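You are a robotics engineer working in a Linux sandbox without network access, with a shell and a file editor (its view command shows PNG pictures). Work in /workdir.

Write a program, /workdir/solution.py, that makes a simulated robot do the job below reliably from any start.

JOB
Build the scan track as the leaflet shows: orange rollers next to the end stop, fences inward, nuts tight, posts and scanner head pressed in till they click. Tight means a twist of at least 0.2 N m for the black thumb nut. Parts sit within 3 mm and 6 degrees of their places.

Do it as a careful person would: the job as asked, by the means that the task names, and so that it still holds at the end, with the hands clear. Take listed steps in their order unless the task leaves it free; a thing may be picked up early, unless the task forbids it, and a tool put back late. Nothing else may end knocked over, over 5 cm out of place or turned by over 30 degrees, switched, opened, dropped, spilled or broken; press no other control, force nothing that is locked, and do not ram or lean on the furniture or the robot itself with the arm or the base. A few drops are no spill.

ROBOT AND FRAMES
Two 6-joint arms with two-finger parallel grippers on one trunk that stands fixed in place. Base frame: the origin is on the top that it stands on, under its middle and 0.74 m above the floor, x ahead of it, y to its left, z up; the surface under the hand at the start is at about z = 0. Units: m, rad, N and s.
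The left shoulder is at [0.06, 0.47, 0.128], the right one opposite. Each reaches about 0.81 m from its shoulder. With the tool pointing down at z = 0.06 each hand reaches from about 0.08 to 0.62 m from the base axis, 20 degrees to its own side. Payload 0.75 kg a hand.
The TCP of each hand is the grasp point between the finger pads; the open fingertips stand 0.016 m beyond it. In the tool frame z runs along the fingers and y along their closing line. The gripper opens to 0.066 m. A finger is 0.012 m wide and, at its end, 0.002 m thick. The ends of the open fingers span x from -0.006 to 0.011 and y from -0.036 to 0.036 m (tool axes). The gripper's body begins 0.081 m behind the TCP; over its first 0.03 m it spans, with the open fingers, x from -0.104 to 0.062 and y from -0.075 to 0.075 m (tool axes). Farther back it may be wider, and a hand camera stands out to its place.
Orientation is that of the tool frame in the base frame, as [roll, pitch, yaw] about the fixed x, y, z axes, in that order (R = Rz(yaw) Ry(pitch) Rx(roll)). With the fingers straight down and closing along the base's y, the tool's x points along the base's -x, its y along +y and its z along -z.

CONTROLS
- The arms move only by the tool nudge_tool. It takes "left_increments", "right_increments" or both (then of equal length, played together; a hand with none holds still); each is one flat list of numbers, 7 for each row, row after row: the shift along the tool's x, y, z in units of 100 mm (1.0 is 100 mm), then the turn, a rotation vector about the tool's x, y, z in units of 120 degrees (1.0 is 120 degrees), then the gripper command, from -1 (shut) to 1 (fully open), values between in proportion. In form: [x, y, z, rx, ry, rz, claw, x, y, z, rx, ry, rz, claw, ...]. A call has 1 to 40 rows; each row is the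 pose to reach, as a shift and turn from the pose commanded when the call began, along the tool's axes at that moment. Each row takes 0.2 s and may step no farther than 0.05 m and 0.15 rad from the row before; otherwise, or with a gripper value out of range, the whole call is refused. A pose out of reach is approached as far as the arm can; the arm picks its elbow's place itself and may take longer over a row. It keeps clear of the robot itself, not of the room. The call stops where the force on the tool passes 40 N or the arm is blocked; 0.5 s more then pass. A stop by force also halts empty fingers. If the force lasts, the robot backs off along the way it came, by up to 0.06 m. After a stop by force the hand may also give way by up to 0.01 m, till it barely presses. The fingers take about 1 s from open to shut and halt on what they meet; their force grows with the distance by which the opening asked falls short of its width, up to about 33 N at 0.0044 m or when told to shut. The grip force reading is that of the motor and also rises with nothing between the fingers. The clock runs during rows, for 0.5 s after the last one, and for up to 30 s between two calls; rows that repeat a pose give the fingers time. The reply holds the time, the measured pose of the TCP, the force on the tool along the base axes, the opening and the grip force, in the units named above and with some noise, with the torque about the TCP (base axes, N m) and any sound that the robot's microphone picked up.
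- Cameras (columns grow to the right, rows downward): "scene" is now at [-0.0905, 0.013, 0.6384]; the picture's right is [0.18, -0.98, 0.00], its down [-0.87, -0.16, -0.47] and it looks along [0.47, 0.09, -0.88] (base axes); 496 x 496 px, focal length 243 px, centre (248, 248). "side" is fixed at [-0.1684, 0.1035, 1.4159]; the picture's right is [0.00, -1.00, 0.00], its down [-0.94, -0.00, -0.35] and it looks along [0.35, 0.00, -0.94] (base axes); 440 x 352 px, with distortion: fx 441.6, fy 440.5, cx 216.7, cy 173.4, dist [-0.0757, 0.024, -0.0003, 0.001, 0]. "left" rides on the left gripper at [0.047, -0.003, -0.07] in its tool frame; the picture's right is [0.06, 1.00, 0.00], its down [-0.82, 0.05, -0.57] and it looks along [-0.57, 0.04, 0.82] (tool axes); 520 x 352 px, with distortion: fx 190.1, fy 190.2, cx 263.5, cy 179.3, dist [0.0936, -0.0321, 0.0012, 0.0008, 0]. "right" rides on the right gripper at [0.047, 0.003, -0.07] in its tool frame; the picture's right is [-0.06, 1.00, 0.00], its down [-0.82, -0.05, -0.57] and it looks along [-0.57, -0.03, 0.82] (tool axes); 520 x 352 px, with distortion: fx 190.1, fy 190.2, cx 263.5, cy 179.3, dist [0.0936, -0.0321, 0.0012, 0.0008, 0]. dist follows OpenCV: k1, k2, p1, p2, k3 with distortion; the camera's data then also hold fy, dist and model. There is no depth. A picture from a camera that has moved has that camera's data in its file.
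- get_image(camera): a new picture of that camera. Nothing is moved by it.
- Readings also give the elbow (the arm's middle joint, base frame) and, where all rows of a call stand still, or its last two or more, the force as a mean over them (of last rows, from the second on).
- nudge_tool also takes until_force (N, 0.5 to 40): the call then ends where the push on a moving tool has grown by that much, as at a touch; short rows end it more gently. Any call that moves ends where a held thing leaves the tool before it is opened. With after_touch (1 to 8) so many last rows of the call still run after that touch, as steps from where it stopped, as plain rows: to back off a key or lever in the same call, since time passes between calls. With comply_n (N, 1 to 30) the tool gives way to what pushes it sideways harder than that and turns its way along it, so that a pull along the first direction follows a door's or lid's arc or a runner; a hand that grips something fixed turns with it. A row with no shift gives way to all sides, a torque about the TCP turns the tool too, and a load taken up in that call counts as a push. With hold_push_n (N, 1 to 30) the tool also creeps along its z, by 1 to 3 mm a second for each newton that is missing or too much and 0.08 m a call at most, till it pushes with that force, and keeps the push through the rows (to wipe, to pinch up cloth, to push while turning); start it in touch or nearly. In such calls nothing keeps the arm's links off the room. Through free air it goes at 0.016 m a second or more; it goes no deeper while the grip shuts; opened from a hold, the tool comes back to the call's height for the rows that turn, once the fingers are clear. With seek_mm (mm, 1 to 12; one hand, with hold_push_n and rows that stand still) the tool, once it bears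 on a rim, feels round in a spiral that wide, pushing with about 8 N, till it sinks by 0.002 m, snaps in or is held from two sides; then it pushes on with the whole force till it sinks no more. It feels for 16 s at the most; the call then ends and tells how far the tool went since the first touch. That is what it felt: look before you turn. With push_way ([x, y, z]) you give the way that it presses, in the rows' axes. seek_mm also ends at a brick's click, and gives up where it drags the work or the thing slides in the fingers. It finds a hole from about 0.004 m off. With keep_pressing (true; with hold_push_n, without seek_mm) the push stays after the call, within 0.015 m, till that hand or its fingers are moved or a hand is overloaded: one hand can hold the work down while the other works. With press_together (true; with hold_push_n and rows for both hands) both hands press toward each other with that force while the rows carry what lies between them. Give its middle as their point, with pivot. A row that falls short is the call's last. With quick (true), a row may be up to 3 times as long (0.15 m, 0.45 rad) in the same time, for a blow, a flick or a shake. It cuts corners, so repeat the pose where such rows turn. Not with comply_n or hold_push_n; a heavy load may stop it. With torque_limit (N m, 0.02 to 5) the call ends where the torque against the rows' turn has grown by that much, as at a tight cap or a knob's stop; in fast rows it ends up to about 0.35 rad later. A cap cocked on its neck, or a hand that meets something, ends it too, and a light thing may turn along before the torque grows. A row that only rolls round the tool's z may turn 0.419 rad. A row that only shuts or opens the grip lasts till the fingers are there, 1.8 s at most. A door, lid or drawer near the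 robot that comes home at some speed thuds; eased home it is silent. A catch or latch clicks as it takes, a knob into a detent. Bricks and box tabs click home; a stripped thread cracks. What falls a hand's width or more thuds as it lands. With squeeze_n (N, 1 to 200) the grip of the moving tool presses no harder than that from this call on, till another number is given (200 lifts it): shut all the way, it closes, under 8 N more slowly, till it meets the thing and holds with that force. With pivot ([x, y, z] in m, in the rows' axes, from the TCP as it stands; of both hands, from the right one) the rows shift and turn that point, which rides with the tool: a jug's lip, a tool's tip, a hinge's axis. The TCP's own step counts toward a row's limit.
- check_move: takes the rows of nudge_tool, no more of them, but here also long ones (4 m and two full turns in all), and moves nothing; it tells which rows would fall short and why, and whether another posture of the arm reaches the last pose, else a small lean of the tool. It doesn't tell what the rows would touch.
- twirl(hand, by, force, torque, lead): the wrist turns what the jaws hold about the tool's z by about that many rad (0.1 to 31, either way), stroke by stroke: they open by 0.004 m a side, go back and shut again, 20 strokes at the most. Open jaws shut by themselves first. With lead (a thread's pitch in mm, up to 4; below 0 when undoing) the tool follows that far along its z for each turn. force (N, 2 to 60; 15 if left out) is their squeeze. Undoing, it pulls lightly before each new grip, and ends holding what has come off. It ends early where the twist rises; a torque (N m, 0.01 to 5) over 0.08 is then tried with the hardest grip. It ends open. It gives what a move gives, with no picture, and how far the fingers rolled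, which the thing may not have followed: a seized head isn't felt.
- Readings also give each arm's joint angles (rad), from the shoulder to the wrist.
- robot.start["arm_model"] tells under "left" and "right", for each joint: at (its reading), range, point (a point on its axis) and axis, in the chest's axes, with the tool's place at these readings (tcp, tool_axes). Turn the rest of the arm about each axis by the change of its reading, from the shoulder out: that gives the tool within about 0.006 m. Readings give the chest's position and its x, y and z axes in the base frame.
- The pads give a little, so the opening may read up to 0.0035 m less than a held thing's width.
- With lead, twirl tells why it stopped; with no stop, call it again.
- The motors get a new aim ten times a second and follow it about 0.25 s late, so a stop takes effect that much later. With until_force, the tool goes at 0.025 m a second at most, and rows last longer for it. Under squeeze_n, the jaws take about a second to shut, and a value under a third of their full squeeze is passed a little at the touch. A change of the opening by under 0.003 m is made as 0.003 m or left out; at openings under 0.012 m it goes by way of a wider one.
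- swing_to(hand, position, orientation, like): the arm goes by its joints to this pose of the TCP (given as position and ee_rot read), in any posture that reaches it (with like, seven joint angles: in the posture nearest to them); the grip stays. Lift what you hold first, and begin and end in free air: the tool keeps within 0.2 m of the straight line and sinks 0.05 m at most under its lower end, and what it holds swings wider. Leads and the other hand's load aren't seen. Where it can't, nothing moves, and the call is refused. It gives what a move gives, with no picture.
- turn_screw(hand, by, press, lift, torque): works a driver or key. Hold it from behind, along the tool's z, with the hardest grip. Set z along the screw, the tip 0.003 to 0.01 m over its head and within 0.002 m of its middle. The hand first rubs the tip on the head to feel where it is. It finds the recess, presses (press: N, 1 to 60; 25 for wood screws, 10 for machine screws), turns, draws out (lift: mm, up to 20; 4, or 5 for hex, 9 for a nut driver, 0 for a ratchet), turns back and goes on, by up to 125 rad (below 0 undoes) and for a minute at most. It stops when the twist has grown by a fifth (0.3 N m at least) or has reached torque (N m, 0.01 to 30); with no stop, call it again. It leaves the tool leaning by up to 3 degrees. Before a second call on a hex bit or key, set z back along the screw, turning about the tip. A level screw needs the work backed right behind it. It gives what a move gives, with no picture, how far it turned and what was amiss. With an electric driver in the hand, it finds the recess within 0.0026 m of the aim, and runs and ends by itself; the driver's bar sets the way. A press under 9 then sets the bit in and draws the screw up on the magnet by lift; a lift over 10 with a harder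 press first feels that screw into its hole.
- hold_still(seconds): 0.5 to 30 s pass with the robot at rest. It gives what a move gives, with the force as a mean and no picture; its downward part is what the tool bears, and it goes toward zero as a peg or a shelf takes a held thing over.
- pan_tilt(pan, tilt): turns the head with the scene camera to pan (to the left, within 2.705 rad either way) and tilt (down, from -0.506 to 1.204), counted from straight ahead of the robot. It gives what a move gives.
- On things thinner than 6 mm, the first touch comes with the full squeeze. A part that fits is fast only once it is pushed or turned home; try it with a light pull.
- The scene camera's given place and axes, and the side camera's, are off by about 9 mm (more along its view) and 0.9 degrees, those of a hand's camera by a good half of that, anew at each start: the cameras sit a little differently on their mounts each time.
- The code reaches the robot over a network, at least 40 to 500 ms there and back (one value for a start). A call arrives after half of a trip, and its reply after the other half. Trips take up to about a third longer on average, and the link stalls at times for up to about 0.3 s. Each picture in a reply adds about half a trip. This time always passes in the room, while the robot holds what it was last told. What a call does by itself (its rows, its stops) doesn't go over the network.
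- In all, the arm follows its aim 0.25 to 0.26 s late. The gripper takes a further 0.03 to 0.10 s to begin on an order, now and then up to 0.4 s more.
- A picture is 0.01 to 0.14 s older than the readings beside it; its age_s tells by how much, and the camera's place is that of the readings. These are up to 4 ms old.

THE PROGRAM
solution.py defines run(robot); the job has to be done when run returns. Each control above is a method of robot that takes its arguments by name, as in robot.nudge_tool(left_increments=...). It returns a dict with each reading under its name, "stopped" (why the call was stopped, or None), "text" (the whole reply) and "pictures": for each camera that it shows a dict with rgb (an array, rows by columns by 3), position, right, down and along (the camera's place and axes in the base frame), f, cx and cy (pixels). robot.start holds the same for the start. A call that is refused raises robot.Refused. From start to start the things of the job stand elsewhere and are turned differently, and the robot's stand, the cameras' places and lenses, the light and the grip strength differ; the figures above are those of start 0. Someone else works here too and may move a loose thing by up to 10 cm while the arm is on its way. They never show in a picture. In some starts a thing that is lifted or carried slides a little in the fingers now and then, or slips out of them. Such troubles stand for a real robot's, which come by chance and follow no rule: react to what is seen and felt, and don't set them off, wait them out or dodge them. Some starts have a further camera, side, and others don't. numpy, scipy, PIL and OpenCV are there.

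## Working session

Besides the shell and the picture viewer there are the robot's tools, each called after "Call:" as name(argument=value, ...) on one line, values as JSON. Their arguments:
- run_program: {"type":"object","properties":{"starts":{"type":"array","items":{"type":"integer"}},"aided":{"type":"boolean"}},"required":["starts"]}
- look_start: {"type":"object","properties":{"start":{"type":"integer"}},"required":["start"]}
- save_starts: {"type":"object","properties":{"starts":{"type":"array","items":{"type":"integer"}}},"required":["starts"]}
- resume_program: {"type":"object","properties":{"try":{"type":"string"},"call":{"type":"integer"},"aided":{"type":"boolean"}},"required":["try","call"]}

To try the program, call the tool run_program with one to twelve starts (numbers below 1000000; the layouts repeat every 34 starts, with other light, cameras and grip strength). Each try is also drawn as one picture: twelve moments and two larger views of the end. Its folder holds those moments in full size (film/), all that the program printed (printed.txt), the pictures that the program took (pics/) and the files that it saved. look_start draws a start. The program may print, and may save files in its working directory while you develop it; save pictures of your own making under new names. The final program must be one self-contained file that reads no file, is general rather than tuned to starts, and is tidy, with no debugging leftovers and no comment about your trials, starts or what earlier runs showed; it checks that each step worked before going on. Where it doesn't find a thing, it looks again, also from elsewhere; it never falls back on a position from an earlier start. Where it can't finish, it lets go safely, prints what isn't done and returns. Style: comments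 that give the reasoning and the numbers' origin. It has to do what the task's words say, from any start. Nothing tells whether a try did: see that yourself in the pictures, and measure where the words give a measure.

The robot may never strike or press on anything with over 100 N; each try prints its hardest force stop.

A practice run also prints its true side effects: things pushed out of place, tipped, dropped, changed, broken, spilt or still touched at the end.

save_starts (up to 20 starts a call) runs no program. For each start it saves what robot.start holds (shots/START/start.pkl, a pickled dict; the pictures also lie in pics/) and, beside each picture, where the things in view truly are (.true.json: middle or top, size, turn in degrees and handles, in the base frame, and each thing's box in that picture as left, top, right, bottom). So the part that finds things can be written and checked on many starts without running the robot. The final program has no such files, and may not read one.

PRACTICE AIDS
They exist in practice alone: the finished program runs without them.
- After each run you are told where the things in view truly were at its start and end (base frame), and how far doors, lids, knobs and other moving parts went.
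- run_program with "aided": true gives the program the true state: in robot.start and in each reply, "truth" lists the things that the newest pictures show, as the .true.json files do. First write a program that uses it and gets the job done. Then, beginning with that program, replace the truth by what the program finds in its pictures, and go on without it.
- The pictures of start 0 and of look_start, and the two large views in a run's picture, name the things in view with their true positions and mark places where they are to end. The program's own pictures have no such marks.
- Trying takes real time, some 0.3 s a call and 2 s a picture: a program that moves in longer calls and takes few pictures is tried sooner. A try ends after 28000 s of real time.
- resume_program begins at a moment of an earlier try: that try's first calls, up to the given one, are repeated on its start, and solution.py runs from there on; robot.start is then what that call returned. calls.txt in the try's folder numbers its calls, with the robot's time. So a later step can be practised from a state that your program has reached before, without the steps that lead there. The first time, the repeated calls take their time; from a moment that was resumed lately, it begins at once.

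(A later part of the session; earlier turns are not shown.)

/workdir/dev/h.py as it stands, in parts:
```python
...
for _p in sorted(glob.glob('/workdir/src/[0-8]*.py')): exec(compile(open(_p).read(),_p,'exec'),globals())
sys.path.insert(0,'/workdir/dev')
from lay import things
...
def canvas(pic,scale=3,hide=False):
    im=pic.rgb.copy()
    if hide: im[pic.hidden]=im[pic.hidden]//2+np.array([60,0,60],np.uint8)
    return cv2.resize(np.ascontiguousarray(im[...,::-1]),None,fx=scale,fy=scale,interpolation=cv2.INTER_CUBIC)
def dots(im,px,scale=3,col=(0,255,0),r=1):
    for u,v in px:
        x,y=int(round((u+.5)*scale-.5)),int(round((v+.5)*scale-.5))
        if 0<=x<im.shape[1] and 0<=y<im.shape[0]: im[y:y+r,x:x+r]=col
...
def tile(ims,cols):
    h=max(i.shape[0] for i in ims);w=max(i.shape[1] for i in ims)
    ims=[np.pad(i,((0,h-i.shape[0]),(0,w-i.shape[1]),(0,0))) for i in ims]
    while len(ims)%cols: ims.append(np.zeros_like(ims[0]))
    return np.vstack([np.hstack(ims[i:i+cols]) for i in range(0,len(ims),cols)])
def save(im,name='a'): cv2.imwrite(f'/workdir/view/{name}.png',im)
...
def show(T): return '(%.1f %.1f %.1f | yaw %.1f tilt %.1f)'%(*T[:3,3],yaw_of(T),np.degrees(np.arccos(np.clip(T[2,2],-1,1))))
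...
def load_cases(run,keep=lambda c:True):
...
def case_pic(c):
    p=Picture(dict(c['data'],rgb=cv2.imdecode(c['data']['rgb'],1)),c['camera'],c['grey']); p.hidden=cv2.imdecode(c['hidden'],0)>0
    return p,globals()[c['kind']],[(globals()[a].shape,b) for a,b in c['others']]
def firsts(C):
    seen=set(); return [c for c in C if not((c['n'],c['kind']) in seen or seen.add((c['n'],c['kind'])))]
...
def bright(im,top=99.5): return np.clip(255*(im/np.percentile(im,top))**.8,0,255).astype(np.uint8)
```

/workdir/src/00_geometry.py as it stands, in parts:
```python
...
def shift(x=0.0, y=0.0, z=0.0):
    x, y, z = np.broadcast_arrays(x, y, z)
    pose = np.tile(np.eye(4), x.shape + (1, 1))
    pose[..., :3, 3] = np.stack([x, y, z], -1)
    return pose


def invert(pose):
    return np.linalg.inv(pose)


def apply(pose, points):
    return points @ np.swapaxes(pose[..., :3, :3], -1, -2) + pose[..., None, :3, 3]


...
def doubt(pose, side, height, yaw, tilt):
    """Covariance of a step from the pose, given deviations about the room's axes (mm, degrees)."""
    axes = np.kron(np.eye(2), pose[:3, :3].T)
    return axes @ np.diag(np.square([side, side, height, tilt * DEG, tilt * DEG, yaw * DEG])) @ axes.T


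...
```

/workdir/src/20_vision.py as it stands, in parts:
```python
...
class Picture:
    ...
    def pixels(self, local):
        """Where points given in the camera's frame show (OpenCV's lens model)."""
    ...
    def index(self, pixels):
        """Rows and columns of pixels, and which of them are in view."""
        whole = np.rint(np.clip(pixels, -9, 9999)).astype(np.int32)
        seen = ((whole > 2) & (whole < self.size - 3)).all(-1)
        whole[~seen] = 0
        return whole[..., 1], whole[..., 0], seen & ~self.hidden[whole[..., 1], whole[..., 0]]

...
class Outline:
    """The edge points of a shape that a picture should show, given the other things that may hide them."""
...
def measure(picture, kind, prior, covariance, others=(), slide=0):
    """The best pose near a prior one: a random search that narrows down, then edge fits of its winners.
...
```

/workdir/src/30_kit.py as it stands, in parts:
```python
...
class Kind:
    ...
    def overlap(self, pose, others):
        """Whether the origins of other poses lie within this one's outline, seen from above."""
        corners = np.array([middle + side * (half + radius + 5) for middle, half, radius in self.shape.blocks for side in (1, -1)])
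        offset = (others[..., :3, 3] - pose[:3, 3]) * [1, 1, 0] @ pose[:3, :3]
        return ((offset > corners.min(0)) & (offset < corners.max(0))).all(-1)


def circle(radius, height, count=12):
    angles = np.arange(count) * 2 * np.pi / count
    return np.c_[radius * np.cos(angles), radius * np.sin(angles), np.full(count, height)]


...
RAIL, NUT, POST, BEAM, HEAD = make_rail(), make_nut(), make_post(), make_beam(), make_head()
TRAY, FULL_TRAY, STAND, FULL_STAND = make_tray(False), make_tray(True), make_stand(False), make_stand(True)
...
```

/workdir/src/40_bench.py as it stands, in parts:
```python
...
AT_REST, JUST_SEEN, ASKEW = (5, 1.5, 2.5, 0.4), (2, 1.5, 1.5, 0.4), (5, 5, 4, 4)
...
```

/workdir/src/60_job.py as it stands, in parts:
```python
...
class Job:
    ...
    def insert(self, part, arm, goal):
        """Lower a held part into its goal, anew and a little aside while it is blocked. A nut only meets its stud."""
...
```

View /workdir/view/a.png

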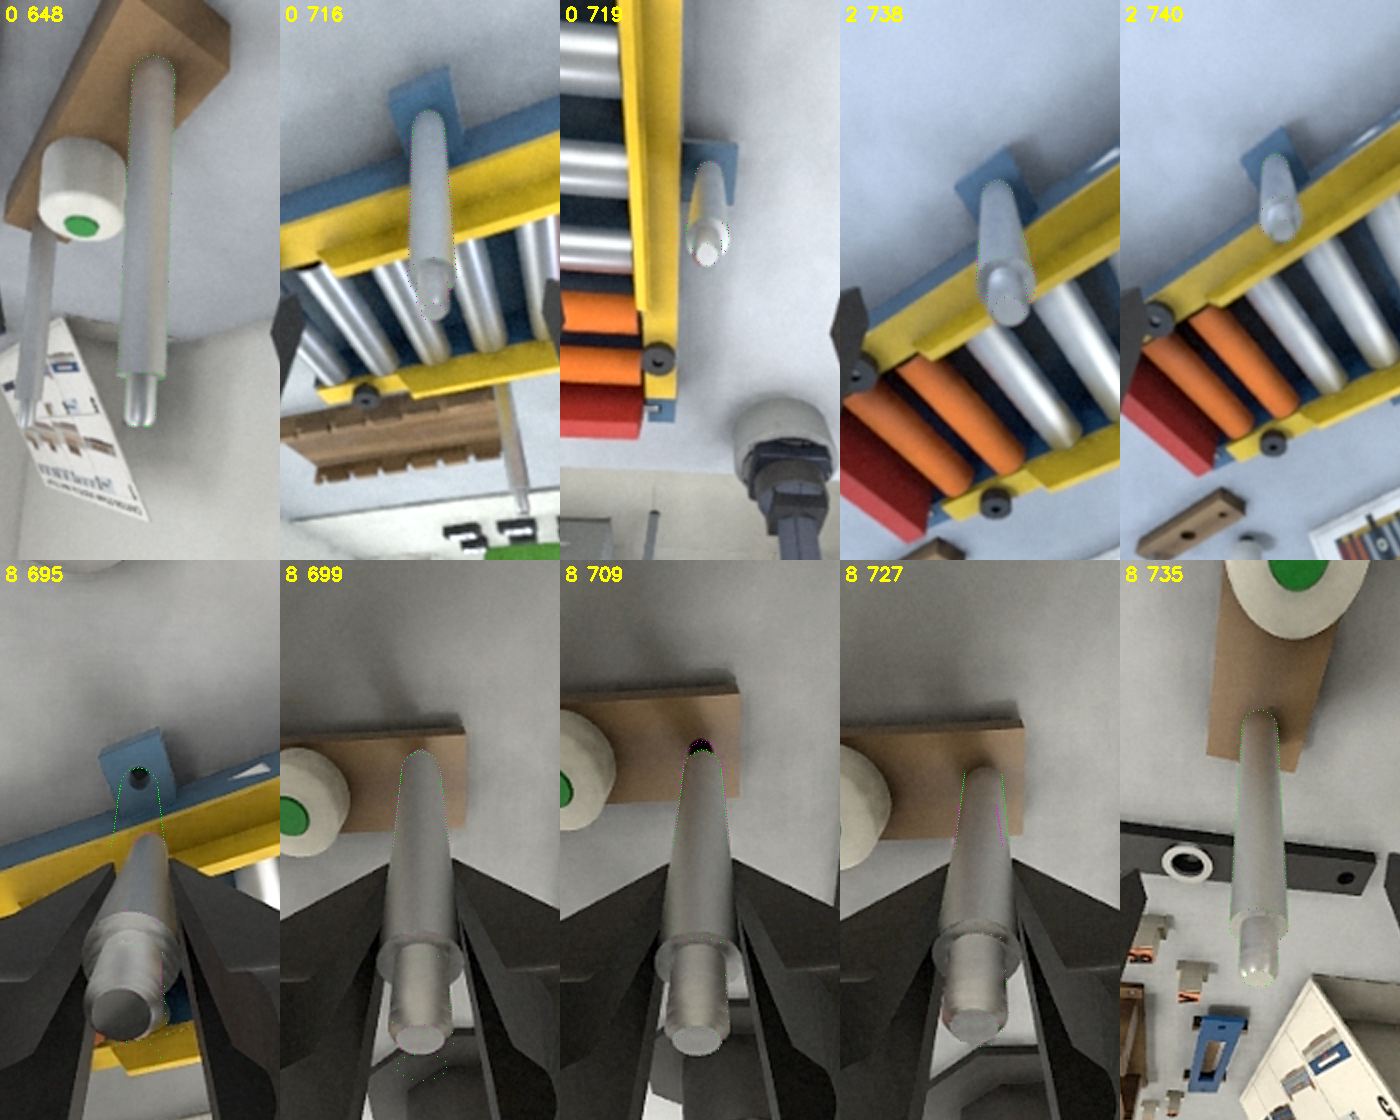

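```bash
cd /workdir && cat > dev/t_carrier.py <<'EOF'
from h import *
runs=['015_start0','015_start2','015_start5','015_start8']
ims=[]
for r in runs:
    C=firsts(load_cases(r,lambda c:c['by']=='see_lying' and c['kind'] in('POST','HEAD','STEEL','ORANGE')))
    k=0
    for c in C:
        pic,kind,others=case_pic(c); car=STAND if c['kind'] in('POST','HEAD') else TRAY
        pose=next(p for s,p in others if s is car.shape)
        if not car.overlap(pose,c['prior'][None])[0]: continue
        if car is TRAY:
            k+=1
            if k%4!=1: continue
        rest=[(s,p) for s,p in others if s is not car.shape]+[(kind.shape,c['prior'])]
        f=measure(pic,car,pose,doubt(pose,*AT_REST),rest)
        g=measure(pic,kind,c['pose'],doubt(c['pose'],*JUST_SEEN),[(s,p) if s is not car.shape else (s,f.pose) for s,p in others])
        print(r[4:],c['n'],car.name,show(f.pose),f.support,'part at',(invert(f.pose)@g.pose)[:3,3],g.support)
        im=bright(canvas(pic,1)); dots(im,Outline(pic,car.shape,f.pose,rest).pixels,1,(0,255,0),1); ims.append(im)
save(tile(ims[::3][:9],3))
EOF
timeout 550 python3 dev/t_carrier.py
```

```text
start0 46 tray (412.2 441.1 6.1 | yaw -179.9 tilt 1.5) [0.5  0.48 0.43] part at [137.83   1.65  16.5 ] [0.72 0.47 0.58]
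start0 93 tray (411.6 440.8 5.5 | yaw -179.9 tilt 1.7) [0.55 0.47 0.41] part at [-139.35    1.55   16.39] [0.76 0.34 0.55]
start0 143 tray (412.3 441.6 -0.7 | yaw -179.9 tilt 2.5) [0.22 0.49 0.19] part at [-0.17  1.42 24.77] [0.73 0.49 0.57]
start0 189 tray (413.4 440.3 2.9 | yaw -179.8 tilt 1.0) [0.49 0.36 0.36] part at [94.81  1.07 19.88] [0.72 0.67 0.59]
start0 648 stand (467.6 -180.6 0.8 | yaw -179.9 tilt 0.1) [0.53 0.56 0.56] part at [  0.53 -62.68  20.95] [0.47 0.47 0.46]
start0 651 stand (467.5 -180.7 0.6 | yaw -180.0 tilt 0.2) [0.5  0.55 0.5 ] part at [  0.03 -62.04  20.97] [0.47 0.44 0.34]
start0 691 stand (468.3 -181.0 0.1 | yaw 180.0 tilt 0.3) [0.43 0.59 0.48] part at [-0.23 63.04 19.48] [0.49 0.32 0.3 ]
start0 693 stand (468.7 -181.0 0.0 | yaw 179.6 tilt 0.3) [0.42 0.61 0.49] part at [-0.23 62.7  19.65] [0.53 0.3  0.27]
start0 808 stand (468.2 -180.9 0.1 | yaw 180.0 tilt 0.2) [0.34 0.44 0.47] part at [ 0.12  0.76 19.94] [0.53 0.41 0.36]
start0 811 stand (468.6 -181.2 -0.0 | yaw -179.9 tilt 0.4) [0.35 0.26 0.48] part at [ 0.23  0.29 20.24] [0.55 0.43 0.34]
start2 46 tray (413.5 245.9 5.8 | yaw 0.1 tilt 1.1) [0.51 0.33 0.4 ] part at [-137.62   -1.92   17.27] [0.49 0.44 0.5 ]
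start2 97 tray (415.4 243.1 2.5 | yaw 0.5 tilt 0.6) [0.68 0.24 0.4 ] part at [-48.87   1.22  21.44] [0.76 0.53 0.63]
start2 147 tray (411.8 245.2 5.0 | yaw 0.4 tilt 0.1) [0.57 0.37 0.38] part at [92.76 -0.96 19.61] [0.71 0.56 0.6 ]
start2 197 tray (411.2 245.5 1.6 | yaw 0.8 tilt 1.3) [0.44 0.32 0.35] part at [47.93 -1.41 21.63] [0.53 0.61 0.61]
start2 702 stand (472.0 -375.6 1.2 | yaw 0.4 tilt 0.2) [0.41 0.61 0.48] part at [  0.84 -62.07  19.27] [0.43 0.31 0.38]
start2 704 stand (472.2 -375.6 1.3 | yaw 0.4 tilt 0.1) [0.43 0.61 0.5 ] part at [ -9.24 -63.8   18.38] [0.11 0.21 0.18]
start2 715 stand (472.3 -375.6 0.9 | yaw 0.5 tilt 0.3) [0.49 0.36 0.38] part at [ 0.92 62.41 19.73] [0.4  0.34 0.37]
start2 717 stand (472.2 -375.4 1.2 | yaw 0.5 tilt 0.2) [0.5  0.35 0.38] part at [ 0.96 62.35 19.79] [0.41 0.45 0.33]
start5 46 tray (419.3 347.7 -2.5 | yaw -179.4 tilt 1.6) [0.42 0.47 0.41] part at [136.87   1.49  27.41] [0.69 0.53 0.61]
start5 96 tray (418.9 347.2 4.1 | yaw -179.3 tilt 1.4) [0.51 0.38 0.37] part at [-139.3     1.41   16.95] [0.77 0.45 0.64]
start5 144 tray (423.3 346.6 2.0 | yaw -179.3 tilt 1.6) [0.64 0.3  0.38] part at [51.12  1.2  19.9 ] [0.76 0.48 0.68]
start5 196 tray (421.5 346.7 2.9 | yaw -179.4 tilt 1.0) [0.57 0.35 0.37] part at [94.95  0.98 19.95] [0.53 0.69 0.63]
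start8 46 tray (316.2 238.5 2.1 | yaw 0.1 tilt 0.1) [0.56 0.13 0.35] part at [-137.03    2.94   22.38] [0.74 0.65 0.62]
start8 97 tray (316.0 242.6 3.9 | yaw 0.1 tilt 0.5) [0.47 0.45 0.4 ] part at [138.99  -1.2   18.35] [0.76 0.4  0.63]
start8 144 tray (316.3 242.8 1.0 | yaw 0.1 tilt 0.1) [0.7  0.39 0.41] part at [ 0.72 -1.46 22.82] [0.76 0.6  0.66]
start8 196 tray (312.3 243.0 2.6 | yaw 0.5 tilt 1.7) [0.58 0.27 0.4 ] part at [49.55 -1.52 20.36] [0.53 0.71 0.61]
start8 673 stand (372.4 -377.4 0.4 | yaw -179.9 tilt 0.1) [0.51 0.53 0.55] part at [ -0.06 -61.82  20.88] [0.53 0.46 0.38]
start8 675 stand (372.7 -377.2 0.7 | yaw -180.0 tilt 0.1) [0.51 0.52 0.56] part at [ -0.03 -61.86  21.01] [0.55 0.45 0.34]
start8 686 stand (372.0 -377.6 0.6 | yaw -179.7 tilt 0.1) [0.48 0.55 0.39] part at [ 0.33 62.15 19.37] [0.5  0.47 0.42]
start8 688 stand (372.0 -378.1 0.3 | yaw -179.4 tilt 0.1) [0.49 0.55 0.41] part at [ 0.15 61.53 20.96] [0.49 0.41 0.35]
start8 733 stand (372.8 -377.6 0.5 | yaw 180.0 tilt 0.1) [0.48 0.59 0.48] part at [-0.58 62.56 20.53] [0.46 0.34 0.29]
start8 735 stand (372.8 -377.4 0.9 | yaw 179.9 tilt 0.1) [0.45 0.61 0.49] part at [-0.61 62.7  20.49] [0.47 0.35 0.26]
```

View /workdir/view/a.png

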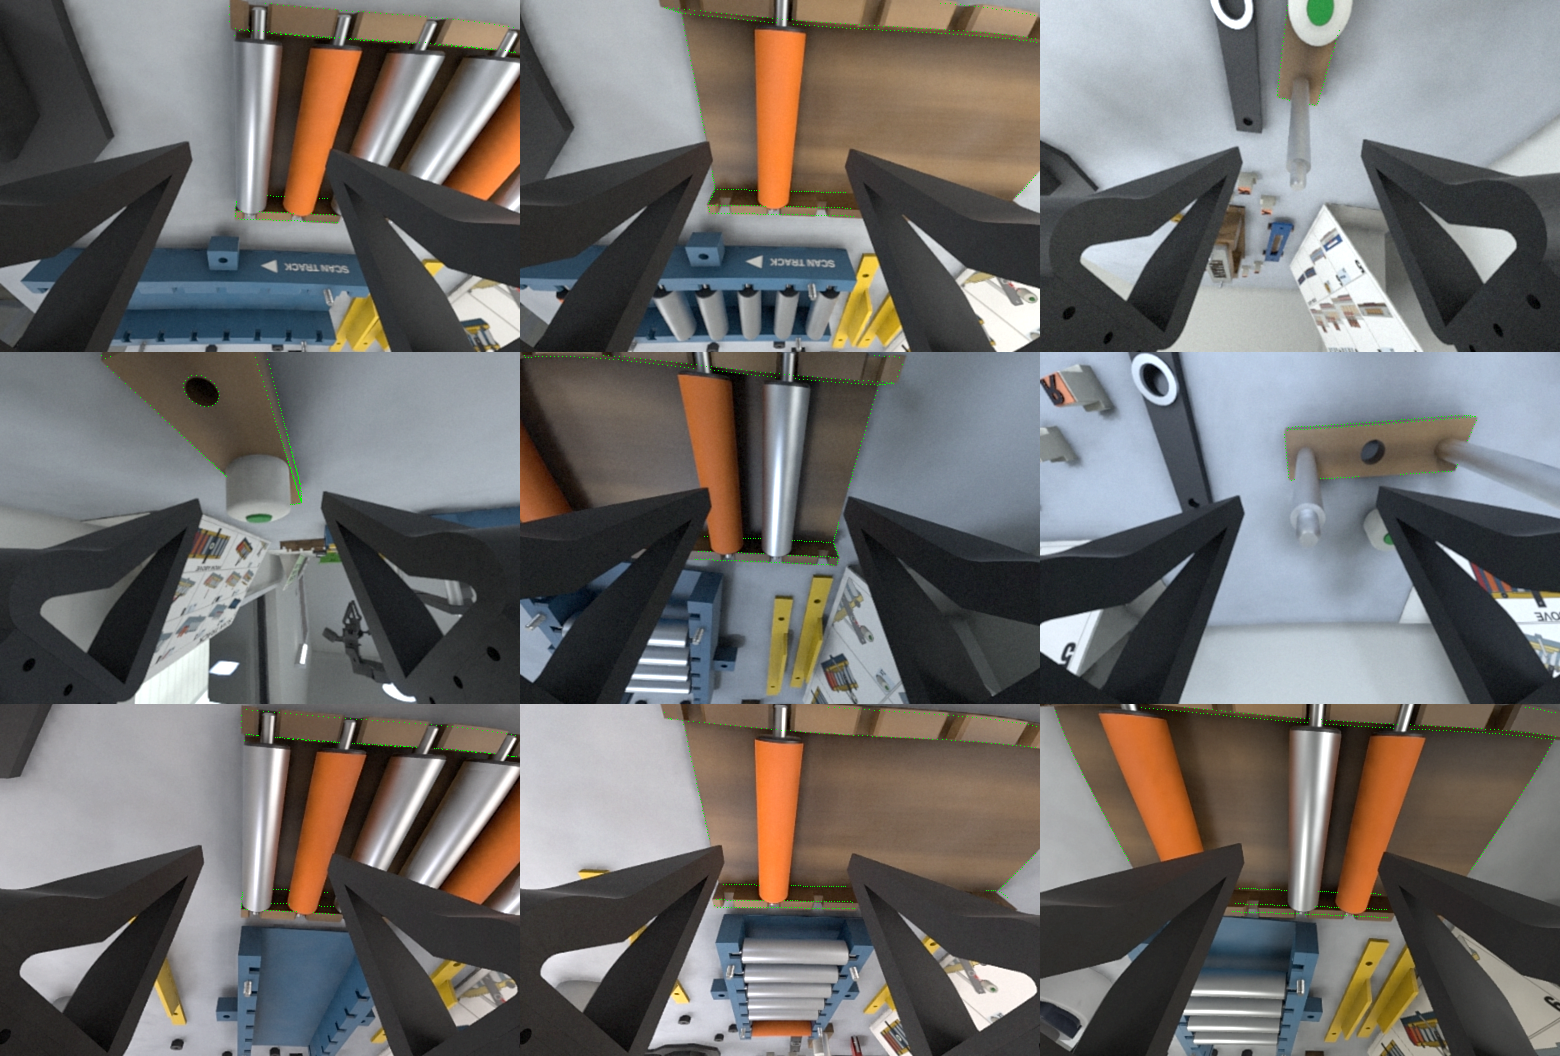

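```bash
cd /workdir && ls runs/015_start2 | head -20; cat tools/raw.py | head -20; grep -n "get_image" runs/015_start2/calls.txt | awk 'NR<4 || (NR>20 && NR<24)' | cut -c1-100; python3 - <<'EOF'
import sys; sys.path.insert(0,'/workdir/dev')
from h import *
C=firsts(load_cases('015_start2',lambda c:c['n']>330))
seen=set(); ims=[]
for c in C:
    if c['n'] in seen: continue
    seen.add(c['n'])
    pic,k,others=case_pic(c); pose=next(p for s,p in others if s is HEAD.shape)
    loc=apply(invert(pic.pose)@pose,np.array([[0,0,28.]])); px=pic.pixels(loc)
    if loc[0,2]>30 and pic.index(px)[2][0]:
        u,v=px[0].astype(int); im=np.pad(bright(canvas(pic,1)),((90,90),(90,90),(0,0)))[v:v+180,u:u+180].copy(); cv2.circle(im,(90,90),3,(0,0,255),1); cv2.putText(im,str(c['n']),(3,15),0,.5,(0,255,255),1); ims.append(im)
save(tile(ims[-21:],7))
EOF
```

```text
calls.txt
cases.pkl
ck
dbg
dev.log
film
film.png
log.pkl
pics
printed.txt
solution.py
# raw.py cols scale run/n:x0:y0:x1:y1 ... -> view/a.png (brightened raw crops with pixel ticks)
import sys,pickle,cv2,numpy as np
cols,sc=int(sys.argv[1]),int(sys.argv[2]); req=[]
for a in sys.argv[3:]:
    n,*box=a.split(':')
    if '/' in n: run,n=n.split('/')
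    req.append((run,int(n),[int(b) for b in box] or [0,0,9999,9999]))
D={}
for run in {r[0] for r in req}:
    want={r[1] for r in req if r[0]==run}; f=open(f'/workdir/runs/{run}/log.pkl','rb')
    for n in range(max(want)+1):
        name,kw,r=pickle.load(f)
        if n in want: D[run,n]=cv2.imdecode(r['pictures'][kw['camera']]['rgb'],1)[...,::-1]
ims=[]
for run,n,(x0,y0,x1,y1) in req:
    im=D[run,n][y0:y1,x0:x1].astype(float); im=np.clip(255*(im/np.percentile(im,99.5))**.7,0,255).astype(np.uint8)
    im=cv2.resize(im,None,fx=sc,fy=sc,interpolation=cv2.INTER_CUBIC); cv2.putText(im,str(n),(3,16),0,.6,(0,255,255),2); ims.append(im)
h=max(i.shape[0] for i in ims);w=max(i.shape[1] for i in ims)
ims=[np.pad(i,((0,h-i.shape[0]),(0,w-i.shape[1]),(0,0))) for i in ims]
while len(ims)%cols: ims.append(np.zeros_like(ims[0]))
6:6 6.5 s get_image
8:8 19.3 s get_image
10:10 27.1 s get_image
48:48 117.3 s get_image
56:56 130.6 s get_image
64:64 138.6 s get_image
```

View /workdir/view/a.png

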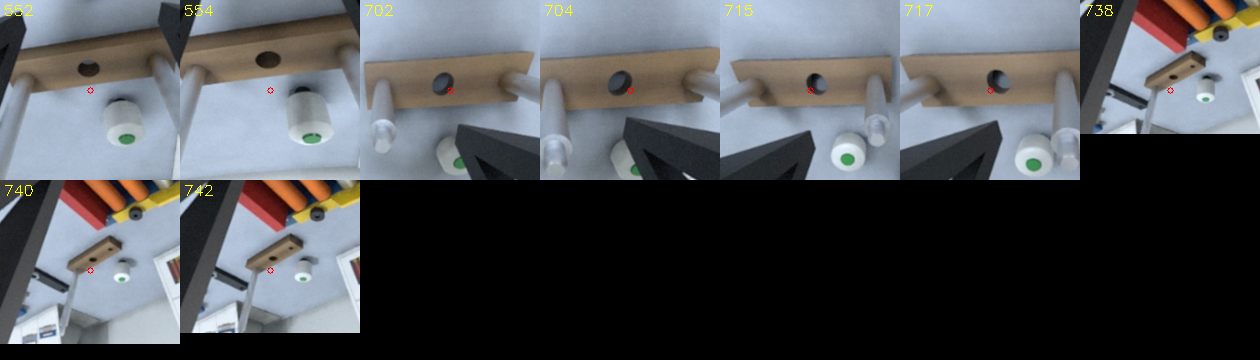

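```bash
cd /workdir
python3 - <<'EOF'
import sys; sys.path.insert(0,'/workdir/dev')
from h import *
S=[];C=[]
for r in ['015_start0','015_start2','015_start5','015_start8']:
    c=load_cases(r,lambda c:c['kind']=='FRAME' and c['by']=='see_frame'); C+=c
S=np.array([c['support'] for c in C])
print(len(S),'min',np.percentile(S.min(1),[0,1,5,25,50,95]),'mean',np.percentile(S.mean(1),[0,1,5,25,50,95]))
rng=np.random.default_rng(0); W=[]
for c in C[::12]:
    pic,k,others=case_pic(c); a=rng.uniform(0,6.28); d=rng.uniform(20,100)
    pose=shift(d*np.cos(a),d*np.sin(a))@c['prior']
    f=measure(pic,k,pose,c['covariance'],others); W.append(f.support)
W=np.array(W); print('wrong: min',np.sort(W.min(1)),'mean',np.sort(W.mean(1)))
EOF
```

```text
173 min [0.17 0.26 0.31 0.37 0.43 0.56] mean [0.35 0.37 0.4  0.46 0.49 0.61]
wrong: min [0.02 0.04 0.05 0.06 0.07 0.07 0.08 0.09 0.09 0.1  0.1  0.11 0.12 0.12 0.13] mean [0.02 0.06 0.07 0.07 0.09 0.09 0.11 0.12 0.13 0.14 0.14 0.16 0.16 0.16 0.18]
```

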